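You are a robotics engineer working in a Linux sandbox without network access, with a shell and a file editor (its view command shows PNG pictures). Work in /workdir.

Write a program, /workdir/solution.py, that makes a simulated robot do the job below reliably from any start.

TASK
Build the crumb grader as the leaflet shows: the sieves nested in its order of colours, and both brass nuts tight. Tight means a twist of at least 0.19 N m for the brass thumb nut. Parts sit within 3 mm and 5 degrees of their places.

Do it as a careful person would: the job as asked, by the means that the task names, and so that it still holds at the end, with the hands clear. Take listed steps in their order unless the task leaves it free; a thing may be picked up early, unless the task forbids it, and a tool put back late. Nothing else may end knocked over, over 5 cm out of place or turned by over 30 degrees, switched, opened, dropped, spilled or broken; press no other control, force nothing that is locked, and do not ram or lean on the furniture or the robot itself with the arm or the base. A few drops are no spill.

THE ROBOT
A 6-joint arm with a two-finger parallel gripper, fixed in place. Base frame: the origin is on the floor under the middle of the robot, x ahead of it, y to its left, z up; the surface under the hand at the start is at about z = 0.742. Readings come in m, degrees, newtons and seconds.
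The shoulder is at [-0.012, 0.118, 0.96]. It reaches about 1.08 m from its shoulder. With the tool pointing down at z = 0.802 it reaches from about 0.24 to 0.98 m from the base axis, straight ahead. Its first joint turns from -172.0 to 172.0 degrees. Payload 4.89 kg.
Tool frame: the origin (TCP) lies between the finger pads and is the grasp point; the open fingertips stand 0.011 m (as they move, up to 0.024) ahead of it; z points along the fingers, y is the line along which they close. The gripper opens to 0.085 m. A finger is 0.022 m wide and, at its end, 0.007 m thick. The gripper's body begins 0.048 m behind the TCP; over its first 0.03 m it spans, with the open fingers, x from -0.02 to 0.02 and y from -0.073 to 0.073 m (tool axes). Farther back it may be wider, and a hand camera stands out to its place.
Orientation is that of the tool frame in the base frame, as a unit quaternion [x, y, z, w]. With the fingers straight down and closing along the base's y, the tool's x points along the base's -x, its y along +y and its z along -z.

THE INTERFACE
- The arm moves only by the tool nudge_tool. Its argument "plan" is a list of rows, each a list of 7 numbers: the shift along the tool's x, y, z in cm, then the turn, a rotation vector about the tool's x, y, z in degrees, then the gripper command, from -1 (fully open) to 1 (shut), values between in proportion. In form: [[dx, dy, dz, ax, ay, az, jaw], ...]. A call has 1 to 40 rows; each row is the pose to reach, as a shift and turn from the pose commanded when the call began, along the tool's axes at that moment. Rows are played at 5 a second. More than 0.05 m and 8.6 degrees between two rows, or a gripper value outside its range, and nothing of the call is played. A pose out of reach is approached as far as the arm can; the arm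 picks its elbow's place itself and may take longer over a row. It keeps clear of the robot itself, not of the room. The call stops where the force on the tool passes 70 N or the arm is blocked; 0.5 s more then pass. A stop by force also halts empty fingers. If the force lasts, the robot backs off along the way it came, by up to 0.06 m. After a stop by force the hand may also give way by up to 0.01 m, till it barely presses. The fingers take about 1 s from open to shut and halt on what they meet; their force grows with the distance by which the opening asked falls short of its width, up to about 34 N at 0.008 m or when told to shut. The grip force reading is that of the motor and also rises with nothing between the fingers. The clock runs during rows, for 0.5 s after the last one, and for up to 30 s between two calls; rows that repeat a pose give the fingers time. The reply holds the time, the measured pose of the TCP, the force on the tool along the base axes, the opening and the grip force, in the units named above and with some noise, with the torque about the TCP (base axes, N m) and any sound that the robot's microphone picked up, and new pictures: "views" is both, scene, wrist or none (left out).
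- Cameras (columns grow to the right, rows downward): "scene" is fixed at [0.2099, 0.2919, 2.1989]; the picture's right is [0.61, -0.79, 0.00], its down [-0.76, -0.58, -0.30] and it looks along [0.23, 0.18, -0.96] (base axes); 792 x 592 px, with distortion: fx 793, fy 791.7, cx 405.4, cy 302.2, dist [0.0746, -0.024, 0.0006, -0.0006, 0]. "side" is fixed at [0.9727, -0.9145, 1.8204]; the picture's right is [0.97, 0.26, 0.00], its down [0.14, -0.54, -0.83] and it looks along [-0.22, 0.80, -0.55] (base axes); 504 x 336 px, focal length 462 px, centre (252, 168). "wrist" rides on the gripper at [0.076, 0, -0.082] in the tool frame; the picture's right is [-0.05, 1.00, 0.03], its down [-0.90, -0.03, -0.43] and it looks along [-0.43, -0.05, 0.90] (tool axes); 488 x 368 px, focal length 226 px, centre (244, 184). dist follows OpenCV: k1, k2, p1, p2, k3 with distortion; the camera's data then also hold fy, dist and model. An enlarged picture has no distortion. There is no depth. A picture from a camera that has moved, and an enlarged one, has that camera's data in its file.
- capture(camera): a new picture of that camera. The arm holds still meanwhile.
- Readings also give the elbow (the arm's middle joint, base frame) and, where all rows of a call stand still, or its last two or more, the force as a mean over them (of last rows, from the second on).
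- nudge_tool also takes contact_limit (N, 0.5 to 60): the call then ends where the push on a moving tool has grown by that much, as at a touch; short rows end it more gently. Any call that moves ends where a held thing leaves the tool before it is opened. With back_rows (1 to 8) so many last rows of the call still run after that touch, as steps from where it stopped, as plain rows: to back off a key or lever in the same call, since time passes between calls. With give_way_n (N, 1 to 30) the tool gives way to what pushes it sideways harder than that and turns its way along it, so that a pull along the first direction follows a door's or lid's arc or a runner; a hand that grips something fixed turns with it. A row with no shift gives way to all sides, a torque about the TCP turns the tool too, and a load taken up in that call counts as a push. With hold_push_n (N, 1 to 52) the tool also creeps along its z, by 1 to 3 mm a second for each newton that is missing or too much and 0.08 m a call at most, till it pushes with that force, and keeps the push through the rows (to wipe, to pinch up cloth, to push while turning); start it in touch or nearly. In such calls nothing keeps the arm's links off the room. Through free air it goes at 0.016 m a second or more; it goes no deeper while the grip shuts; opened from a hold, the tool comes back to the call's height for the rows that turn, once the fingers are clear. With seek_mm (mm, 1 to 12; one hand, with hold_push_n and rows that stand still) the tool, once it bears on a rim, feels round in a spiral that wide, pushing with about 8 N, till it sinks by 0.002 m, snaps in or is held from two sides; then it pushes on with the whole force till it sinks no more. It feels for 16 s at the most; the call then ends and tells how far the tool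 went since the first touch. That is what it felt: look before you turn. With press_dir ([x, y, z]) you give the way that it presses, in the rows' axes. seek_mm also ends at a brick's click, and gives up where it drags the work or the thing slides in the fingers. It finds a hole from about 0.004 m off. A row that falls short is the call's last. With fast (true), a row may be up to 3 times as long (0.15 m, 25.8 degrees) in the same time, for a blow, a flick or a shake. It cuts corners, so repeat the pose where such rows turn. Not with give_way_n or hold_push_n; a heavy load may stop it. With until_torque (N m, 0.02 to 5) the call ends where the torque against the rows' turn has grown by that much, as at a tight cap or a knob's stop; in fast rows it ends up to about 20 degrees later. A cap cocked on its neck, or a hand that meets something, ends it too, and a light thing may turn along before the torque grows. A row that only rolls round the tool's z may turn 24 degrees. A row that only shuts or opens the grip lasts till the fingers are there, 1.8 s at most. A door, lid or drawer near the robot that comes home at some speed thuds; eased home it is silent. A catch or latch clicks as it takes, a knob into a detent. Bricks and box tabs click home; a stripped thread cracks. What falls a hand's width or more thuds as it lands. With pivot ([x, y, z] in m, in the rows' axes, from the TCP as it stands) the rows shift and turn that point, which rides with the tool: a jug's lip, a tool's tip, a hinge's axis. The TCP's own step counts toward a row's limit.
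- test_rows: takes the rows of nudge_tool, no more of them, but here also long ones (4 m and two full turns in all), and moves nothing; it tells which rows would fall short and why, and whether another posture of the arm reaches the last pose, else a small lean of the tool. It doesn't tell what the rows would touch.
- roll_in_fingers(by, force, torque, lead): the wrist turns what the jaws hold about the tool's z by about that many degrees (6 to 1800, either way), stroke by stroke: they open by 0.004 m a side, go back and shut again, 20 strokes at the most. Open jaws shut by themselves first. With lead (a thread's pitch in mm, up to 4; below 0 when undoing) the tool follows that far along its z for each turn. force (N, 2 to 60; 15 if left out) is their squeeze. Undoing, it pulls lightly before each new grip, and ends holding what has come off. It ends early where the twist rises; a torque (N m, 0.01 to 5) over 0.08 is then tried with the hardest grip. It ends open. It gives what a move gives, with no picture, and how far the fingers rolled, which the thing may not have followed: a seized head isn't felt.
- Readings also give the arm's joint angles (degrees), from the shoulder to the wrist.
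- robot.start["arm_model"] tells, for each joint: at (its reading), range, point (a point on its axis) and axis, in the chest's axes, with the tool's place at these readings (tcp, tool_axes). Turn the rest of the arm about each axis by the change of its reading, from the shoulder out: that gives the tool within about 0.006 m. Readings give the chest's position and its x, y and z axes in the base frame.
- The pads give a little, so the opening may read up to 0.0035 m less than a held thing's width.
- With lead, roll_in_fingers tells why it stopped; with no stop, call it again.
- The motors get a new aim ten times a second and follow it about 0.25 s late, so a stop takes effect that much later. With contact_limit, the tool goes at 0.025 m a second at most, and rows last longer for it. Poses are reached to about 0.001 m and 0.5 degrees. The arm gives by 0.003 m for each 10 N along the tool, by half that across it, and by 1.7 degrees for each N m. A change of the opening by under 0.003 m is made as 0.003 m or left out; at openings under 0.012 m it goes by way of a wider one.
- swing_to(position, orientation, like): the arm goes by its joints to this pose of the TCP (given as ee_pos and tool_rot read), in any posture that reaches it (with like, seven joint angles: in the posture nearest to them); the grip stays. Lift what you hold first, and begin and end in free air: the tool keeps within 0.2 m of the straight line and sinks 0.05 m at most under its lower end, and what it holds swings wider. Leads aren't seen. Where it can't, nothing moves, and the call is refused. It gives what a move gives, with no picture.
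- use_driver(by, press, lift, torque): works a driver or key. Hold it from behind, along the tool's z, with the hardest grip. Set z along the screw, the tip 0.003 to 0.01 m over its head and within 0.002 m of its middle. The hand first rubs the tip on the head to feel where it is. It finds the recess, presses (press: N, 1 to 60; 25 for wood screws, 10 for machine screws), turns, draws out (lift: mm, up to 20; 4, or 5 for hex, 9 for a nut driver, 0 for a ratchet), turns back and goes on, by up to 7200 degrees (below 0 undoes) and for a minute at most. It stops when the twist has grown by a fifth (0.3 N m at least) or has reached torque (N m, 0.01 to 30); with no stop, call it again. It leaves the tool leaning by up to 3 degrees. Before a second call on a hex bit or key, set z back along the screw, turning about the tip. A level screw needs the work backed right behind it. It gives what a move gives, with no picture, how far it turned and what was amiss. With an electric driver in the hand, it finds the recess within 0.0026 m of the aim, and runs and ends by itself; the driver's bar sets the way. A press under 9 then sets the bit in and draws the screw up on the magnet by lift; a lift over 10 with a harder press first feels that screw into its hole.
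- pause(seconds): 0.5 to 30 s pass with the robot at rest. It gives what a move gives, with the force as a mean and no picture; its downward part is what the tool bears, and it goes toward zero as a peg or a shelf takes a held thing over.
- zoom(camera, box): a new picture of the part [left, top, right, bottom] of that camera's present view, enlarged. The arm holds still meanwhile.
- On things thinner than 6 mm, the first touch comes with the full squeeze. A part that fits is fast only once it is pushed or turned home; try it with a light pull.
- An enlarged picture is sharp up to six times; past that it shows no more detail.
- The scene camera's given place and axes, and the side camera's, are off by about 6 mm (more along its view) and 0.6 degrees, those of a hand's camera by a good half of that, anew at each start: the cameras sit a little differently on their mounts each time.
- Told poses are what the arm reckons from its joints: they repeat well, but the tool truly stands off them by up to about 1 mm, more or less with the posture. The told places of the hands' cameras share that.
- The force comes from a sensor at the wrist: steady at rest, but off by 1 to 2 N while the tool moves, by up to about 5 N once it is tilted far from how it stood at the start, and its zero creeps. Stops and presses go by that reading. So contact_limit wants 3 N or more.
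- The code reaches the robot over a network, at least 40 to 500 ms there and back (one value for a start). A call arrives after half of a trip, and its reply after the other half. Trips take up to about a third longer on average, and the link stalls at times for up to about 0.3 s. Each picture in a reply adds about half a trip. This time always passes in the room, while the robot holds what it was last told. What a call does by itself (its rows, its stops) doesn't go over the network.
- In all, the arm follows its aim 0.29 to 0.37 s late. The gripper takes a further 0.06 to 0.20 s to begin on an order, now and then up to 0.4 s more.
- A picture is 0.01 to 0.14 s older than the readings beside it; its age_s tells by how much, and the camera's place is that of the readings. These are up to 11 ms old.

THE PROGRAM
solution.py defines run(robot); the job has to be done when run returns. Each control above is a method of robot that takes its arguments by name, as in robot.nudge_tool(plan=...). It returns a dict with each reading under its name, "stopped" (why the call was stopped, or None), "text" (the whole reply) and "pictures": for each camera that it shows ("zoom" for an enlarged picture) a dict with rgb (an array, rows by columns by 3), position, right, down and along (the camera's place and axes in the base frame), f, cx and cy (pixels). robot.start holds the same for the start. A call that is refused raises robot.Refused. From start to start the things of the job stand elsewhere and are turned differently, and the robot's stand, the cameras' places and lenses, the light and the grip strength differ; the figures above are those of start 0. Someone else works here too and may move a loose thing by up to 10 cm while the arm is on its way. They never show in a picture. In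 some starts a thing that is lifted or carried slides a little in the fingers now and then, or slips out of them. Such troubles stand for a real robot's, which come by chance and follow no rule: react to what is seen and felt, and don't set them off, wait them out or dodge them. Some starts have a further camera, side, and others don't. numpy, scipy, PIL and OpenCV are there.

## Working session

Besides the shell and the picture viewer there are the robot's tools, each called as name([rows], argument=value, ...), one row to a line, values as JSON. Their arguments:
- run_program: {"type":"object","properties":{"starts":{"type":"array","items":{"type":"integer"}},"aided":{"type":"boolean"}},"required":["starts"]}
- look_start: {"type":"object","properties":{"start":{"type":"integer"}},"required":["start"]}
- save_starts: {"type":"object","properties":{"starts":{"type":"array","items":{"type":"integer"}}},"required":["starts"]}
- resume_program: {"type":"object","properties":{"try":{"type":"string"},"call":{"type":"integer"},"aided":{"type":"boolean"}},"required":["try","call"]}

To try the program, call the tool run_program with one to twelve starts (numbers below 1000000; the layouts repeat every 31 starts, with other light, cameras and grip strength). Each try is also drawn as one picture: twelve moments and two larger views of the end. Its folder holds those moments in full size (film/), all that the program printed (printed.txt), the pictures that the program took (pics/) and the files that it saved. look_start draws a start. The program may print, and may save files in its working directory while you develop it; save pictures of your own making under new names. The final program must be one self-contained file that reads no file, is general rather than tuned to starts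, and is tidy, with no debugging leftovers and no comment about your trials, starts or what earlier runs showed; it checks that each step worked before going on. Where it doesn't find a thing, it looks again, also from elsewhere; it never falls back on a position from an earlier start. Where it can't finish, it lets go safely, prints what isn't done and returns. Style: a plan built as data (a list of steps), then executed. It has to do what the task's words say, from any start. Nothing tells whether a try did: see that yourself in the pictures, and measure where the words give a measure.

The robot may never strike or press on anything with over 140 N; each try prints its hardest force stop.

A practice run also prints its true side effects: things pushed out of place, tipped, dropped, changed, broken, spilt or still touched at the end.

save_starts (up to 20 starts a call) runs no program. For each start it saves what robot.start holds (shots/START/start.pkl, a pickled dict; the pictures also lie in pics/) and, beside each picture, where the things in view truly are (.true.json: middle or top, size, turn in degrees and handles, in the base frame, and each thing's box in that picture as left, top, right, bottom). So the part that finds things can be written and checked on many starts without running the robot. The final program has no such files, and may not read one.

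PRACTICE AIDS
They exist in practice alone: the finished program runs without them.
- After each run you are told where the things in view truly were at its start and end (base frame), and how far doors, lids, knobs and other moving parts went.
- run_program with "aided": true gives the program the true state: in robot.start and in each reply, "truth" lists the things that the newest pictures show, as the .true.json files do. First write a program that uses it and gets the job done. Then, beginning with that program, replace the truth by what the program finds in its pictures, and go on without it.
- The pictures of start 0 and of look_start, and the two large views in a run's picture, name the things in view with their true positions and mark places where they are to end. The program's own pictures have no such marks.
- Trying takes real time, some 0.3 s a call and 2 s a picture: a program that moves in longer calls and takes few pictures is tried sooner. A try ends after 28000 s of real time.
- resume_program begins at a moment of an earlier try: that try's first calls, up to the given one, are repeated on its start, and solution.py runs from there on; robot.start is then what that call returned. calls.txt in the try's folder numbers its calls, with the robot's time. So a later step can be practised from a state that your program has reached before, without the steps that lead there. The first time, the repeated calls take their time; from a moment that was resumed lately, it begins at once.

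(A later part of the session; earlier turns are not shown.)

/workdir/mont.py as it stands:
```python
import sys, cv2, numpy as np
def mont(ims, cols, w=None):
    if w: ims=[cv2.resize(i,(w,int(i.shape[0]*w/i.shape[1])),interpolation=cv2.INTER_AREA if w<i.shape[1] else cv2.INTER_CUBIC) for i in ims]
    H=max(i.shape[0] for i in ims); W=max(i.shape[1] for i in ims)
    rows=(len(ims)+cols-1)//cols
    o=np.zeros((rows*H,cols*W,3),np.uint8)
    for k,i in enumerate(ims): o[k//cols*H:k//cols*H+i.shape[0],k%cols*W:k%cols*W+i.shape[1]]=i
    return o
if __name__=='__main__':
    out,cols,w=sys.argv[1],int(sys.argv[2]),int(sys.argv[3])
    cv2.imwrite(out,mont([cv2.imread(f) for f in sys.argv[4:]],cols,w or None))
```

View /workdir/fin_leaf.png

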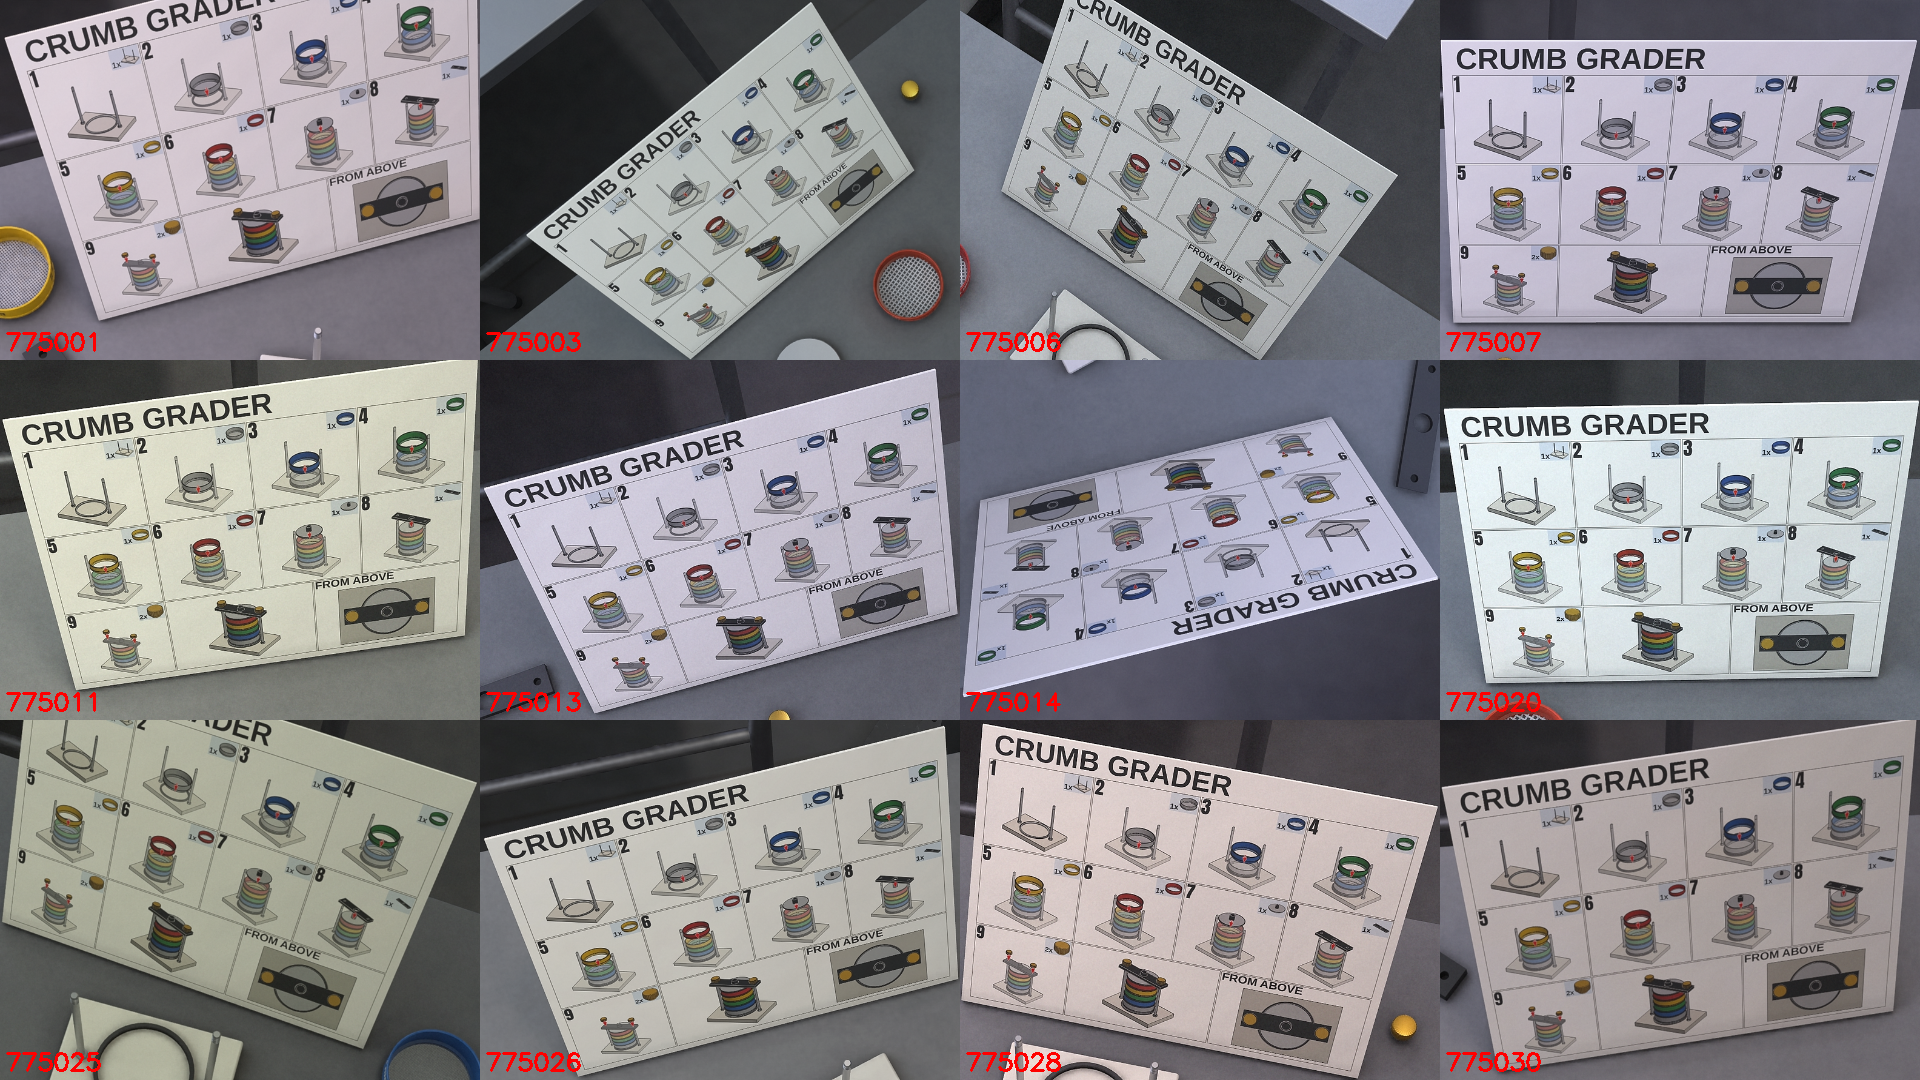

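View /workdir/fin_end.png

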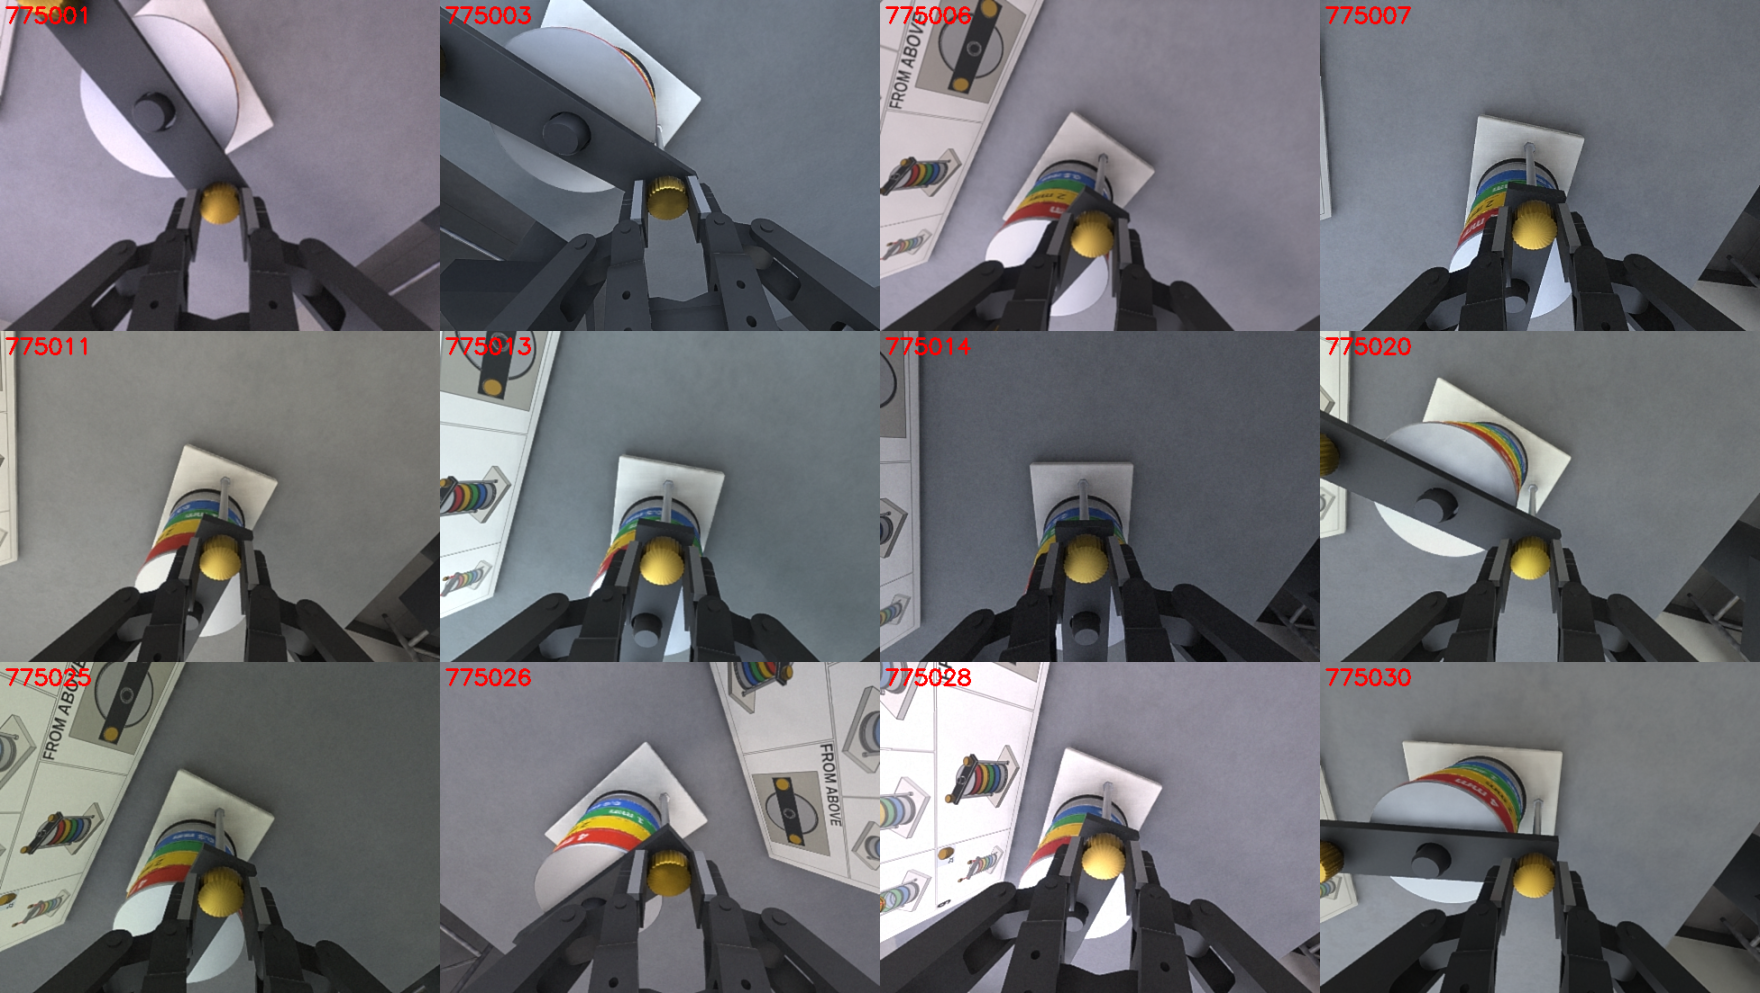

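```bash
cd /workdir && cmp solution.py runs/050_start775007/solution.py && echo same-as-run && cat > fin2.py <<'EOF'
import cv2
from mont import mont
d='runs/050_start775007/pics/'
ims=[]
for n in '036_zoom 046_zoom 054_zoom 055_wrist 057_zoom 066_zoom 070_zoom 073_zoom 268_zoom 270_zoom 272_zoom 273_wrist 281_zoom 284_zoom 291_zoom 294_zoom'.split():
    im=cv2.resize(cv2.imread(d+n+'.png'),(400,300)); cv2.putText(im,n,(5,25),0,.7,(0,0,255),2); ims.append(im)
for n in '241_zoom 244_zoom 247_zoom 248_wrist 254_zoom 258_zoom 261_zoom 231_zoom'.split():
    im=cv2.resize(cv2.imread(d+n+'.png'),(400,300)); cv2.putText(im,n,(5,25),0,.7,(0,0,255),2); ims.append(im)
cv2.imwrite('fin_retry.png',mont(ims[:8]+ims[23:]+ims[16:23]+ims[8:16],6,300))
EOF
python3 fin2.py; for s in 003 014 020 025; do echo $s; ls runs/050_start775$s/pics/*.png | sed 's/.*\///;s/.png//' | head -64 | tr '\n' ' '; echo; done
```

```text
same-as-run
003
000_scene 000_side 000_wrist 003_scene 005_scene 008_zoom 010_zoom 013_zoom 015_zoom 018_zoom 021_zoom 023_zoom 026_zoom 029_scene 031_scene 032_zoom 037_zoom 046_zoom 054_zoom 055_wrist 057_zoom 066_zoom 070_zoom 073_zoom 074_wrist 081_zoom 085_zoom 093_zoom 097_zoom 100_zoom 101_wrist 108_zoom 111_zoom 119_zoom 123_zoom 125_zoom 126_wrist 133_zoom 136_zoom 145_zoom 149_zoom 151_zoom 152_wrist 159_zoom 162_zoom 170_zoom 173_zoom 176_zoom 177_wrist 187_zoom 191_zoom 199_zoom 203_zoom 205_zoom 206_wrist 213_zoom 216_zoom 226_zoom 234_zoom 237_zoom 239_zoom 240_wrist 249_zoom 252_zoom 
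014
000_scene 000_side 000_wrist 003_scene 005_scene 008_zoom 010_zoom 013_zoom 016_zoom 018_zoom 021_zoom 023_zoom 026_zoom 029_scene 031_scene 032_zoom 037_zoom 046_zoom 054_zoom 055_wrist 058_zoom 067_zoom 071_zoom 074_zoom 075_wrist 083_zoom 087_zoom 096_zoom 100_zoom 102_zoom 103_wrist 114_zoom 117_zoom 126_zoom 130_zoom 133_zoom 134_wrist 141_zoom 145_zoom 154_zoom 156_zoom 161_zoom 162_wrist 169_zoom 172_zoom 181_zoom 184_zoom 189_zoom 190_wrist 198_zoom 201_zoom 209_zoom 212_zoom 215_zoom 216_wrist 223_zoom 226_zoom 234_zoom 237_zoom 240_zoom 241_wrist 248_zoom 251_zoom 259_zoom 
020
000_scene 000_side 000_wrist 003_scene 005_scene 008_zoom 010_zoom 013_zoom 016_zoom 018_zoom 021_zoom 024_zoom 027_zoom 030_scene 032_scene 033_zoom 038_zoom 047_zoom 051_zoom 056_zoom 057_wrist 066_zoom 070_zoom 078_zoom 082_zoom 086_zoom 087_wrist 094_zoom 098_zoom 106_zoom 110_zoom 112_zoom 113_wrist 120_zoom 124_zoom 132_zoom 139_zoom 140_wrist 142_zoom 156_zoom 159_zoom 162_zoom 163_wrist 170_zoom 174_zoom 184_zoom 187_zoom 189_zoom 190_wrist 197_zoom 200_zoom 208_zoom 211_zoom 214_zoom 215_wrist 221_zoom 224_zoom 232_zoom 235_zoom 238_zoom 239_wrist 245_zoom 248_zoom 257_zoom 
025
000_scene 000_side 000_wrist 003_scene 005_scene 008_zoom 010_zoom 013_zoom 015_zoom 018_zoom 021_zoom 023_zoom 026_zoom 029_scene 031_scene 032_zoom 037_zoom 046_zoom 049_zoom 053_zoom 054_wrist 063_zoom 067_zoom 077_zoom 081_zoom 085_zoom 086_wrist 096_zoom 100_zoom 109_zoom 113_zoom 117_zoom 118_wrist 125_zoom 128_zoom 136_zoom 143_zoom 144_wrist 146_zoom 156_zoom 160_zoom 162_zoom 163_wrist 170_zoom 174_zoom 181_zoom 185_zoom 188_zoom 189_wrist 200_zoom 203_zoom 211_zoom 214_zoom 217_zoom 218_wrist 225_zoom 228_zoom 239_zoom 247_zoom 251_zoom 253_zoom 254_wrist 261_zoom 265_zoom 
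```

View /workdir/fin_retry.png

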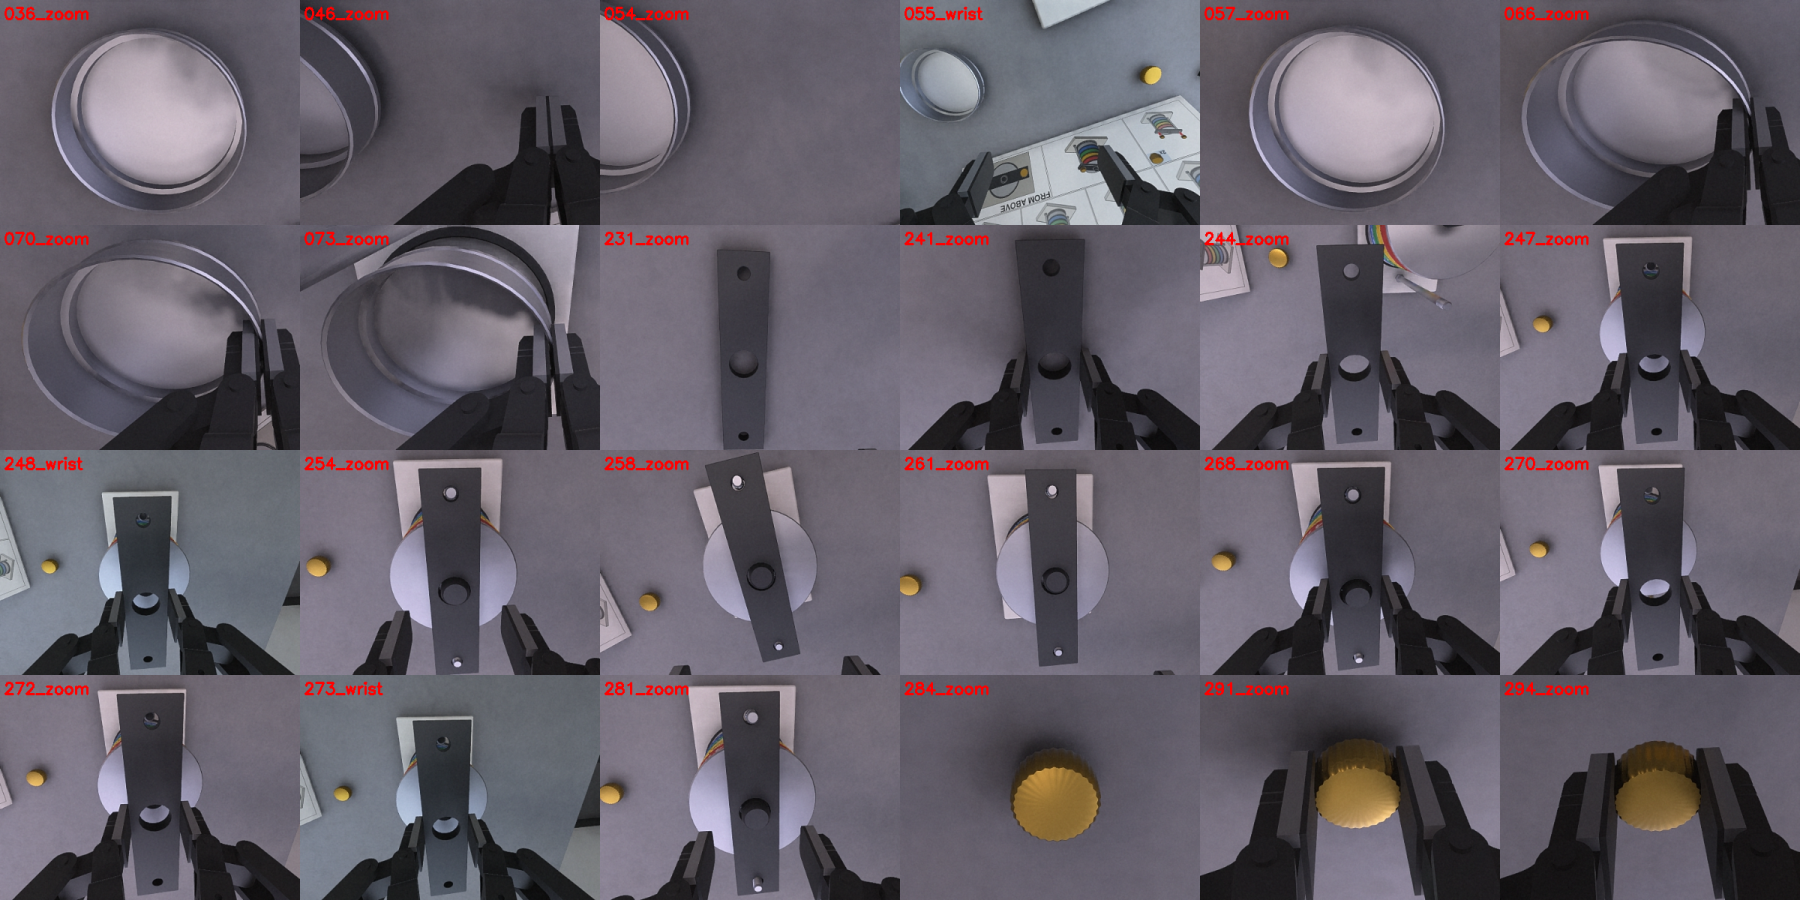

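```bash
cd /workdir && cat > fin3.py <<'EOF'
import cv2
from mont import mont
ims=[]
for s,ns in (('003','037_zoom 046_zoom 055_wrist 066_zoom'),('014','037_zoom 046_zoom 055_wrist 067_zoom'),('020','124_zoom 132_zoom 140_wrist 156_zoom'),('025','128_zoom 136_zoom 144_wrist 156_zoom')):
    for n in ns.split():
        im=cv2.resize(cv2.imread(f'runs/050_start775{s}/pics/{n}.png'),(400,300)); cv2.putText(im,s+' '+n,(5,25),0,.7,(0,0,255),2); ims.append(im)
cv2.imwrite('fin_miss.png',mont(ims,4,280))
EOF
python3 fin3.py; cmp solution.py good_050.py && echo final-in-place
```

```text
final-in-place
```

View /workdir/fin_miss.png

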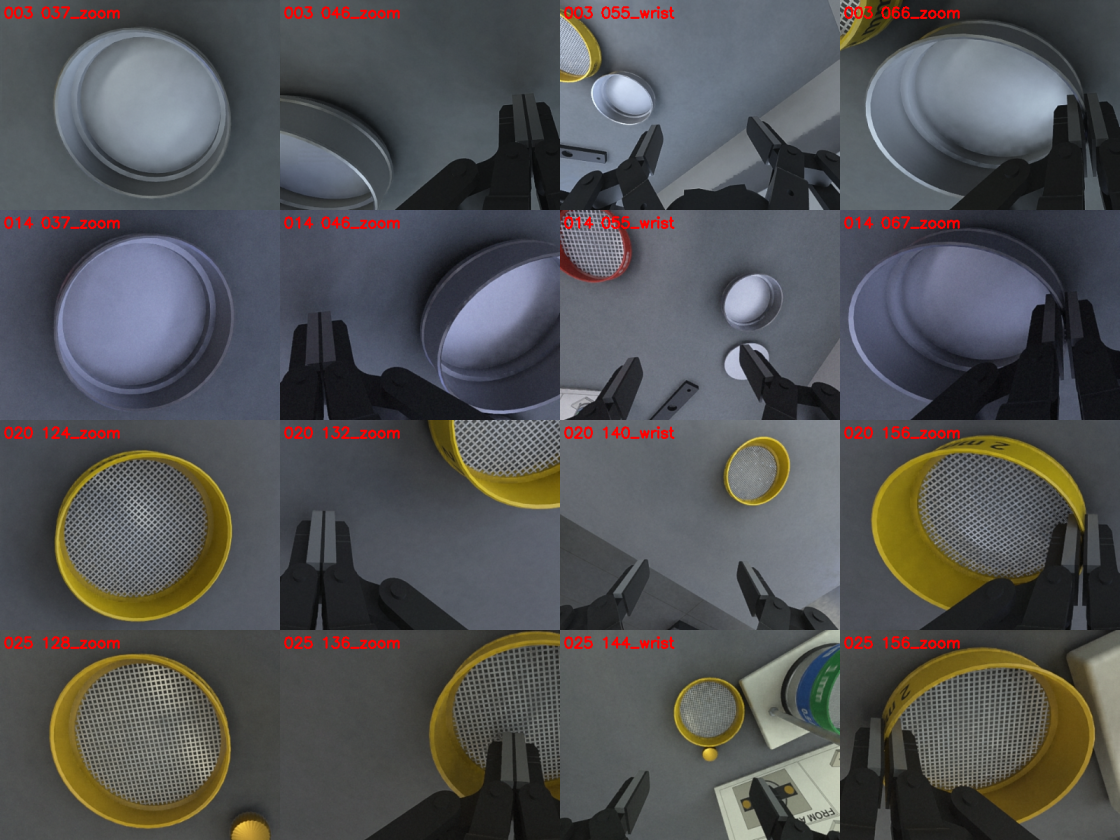

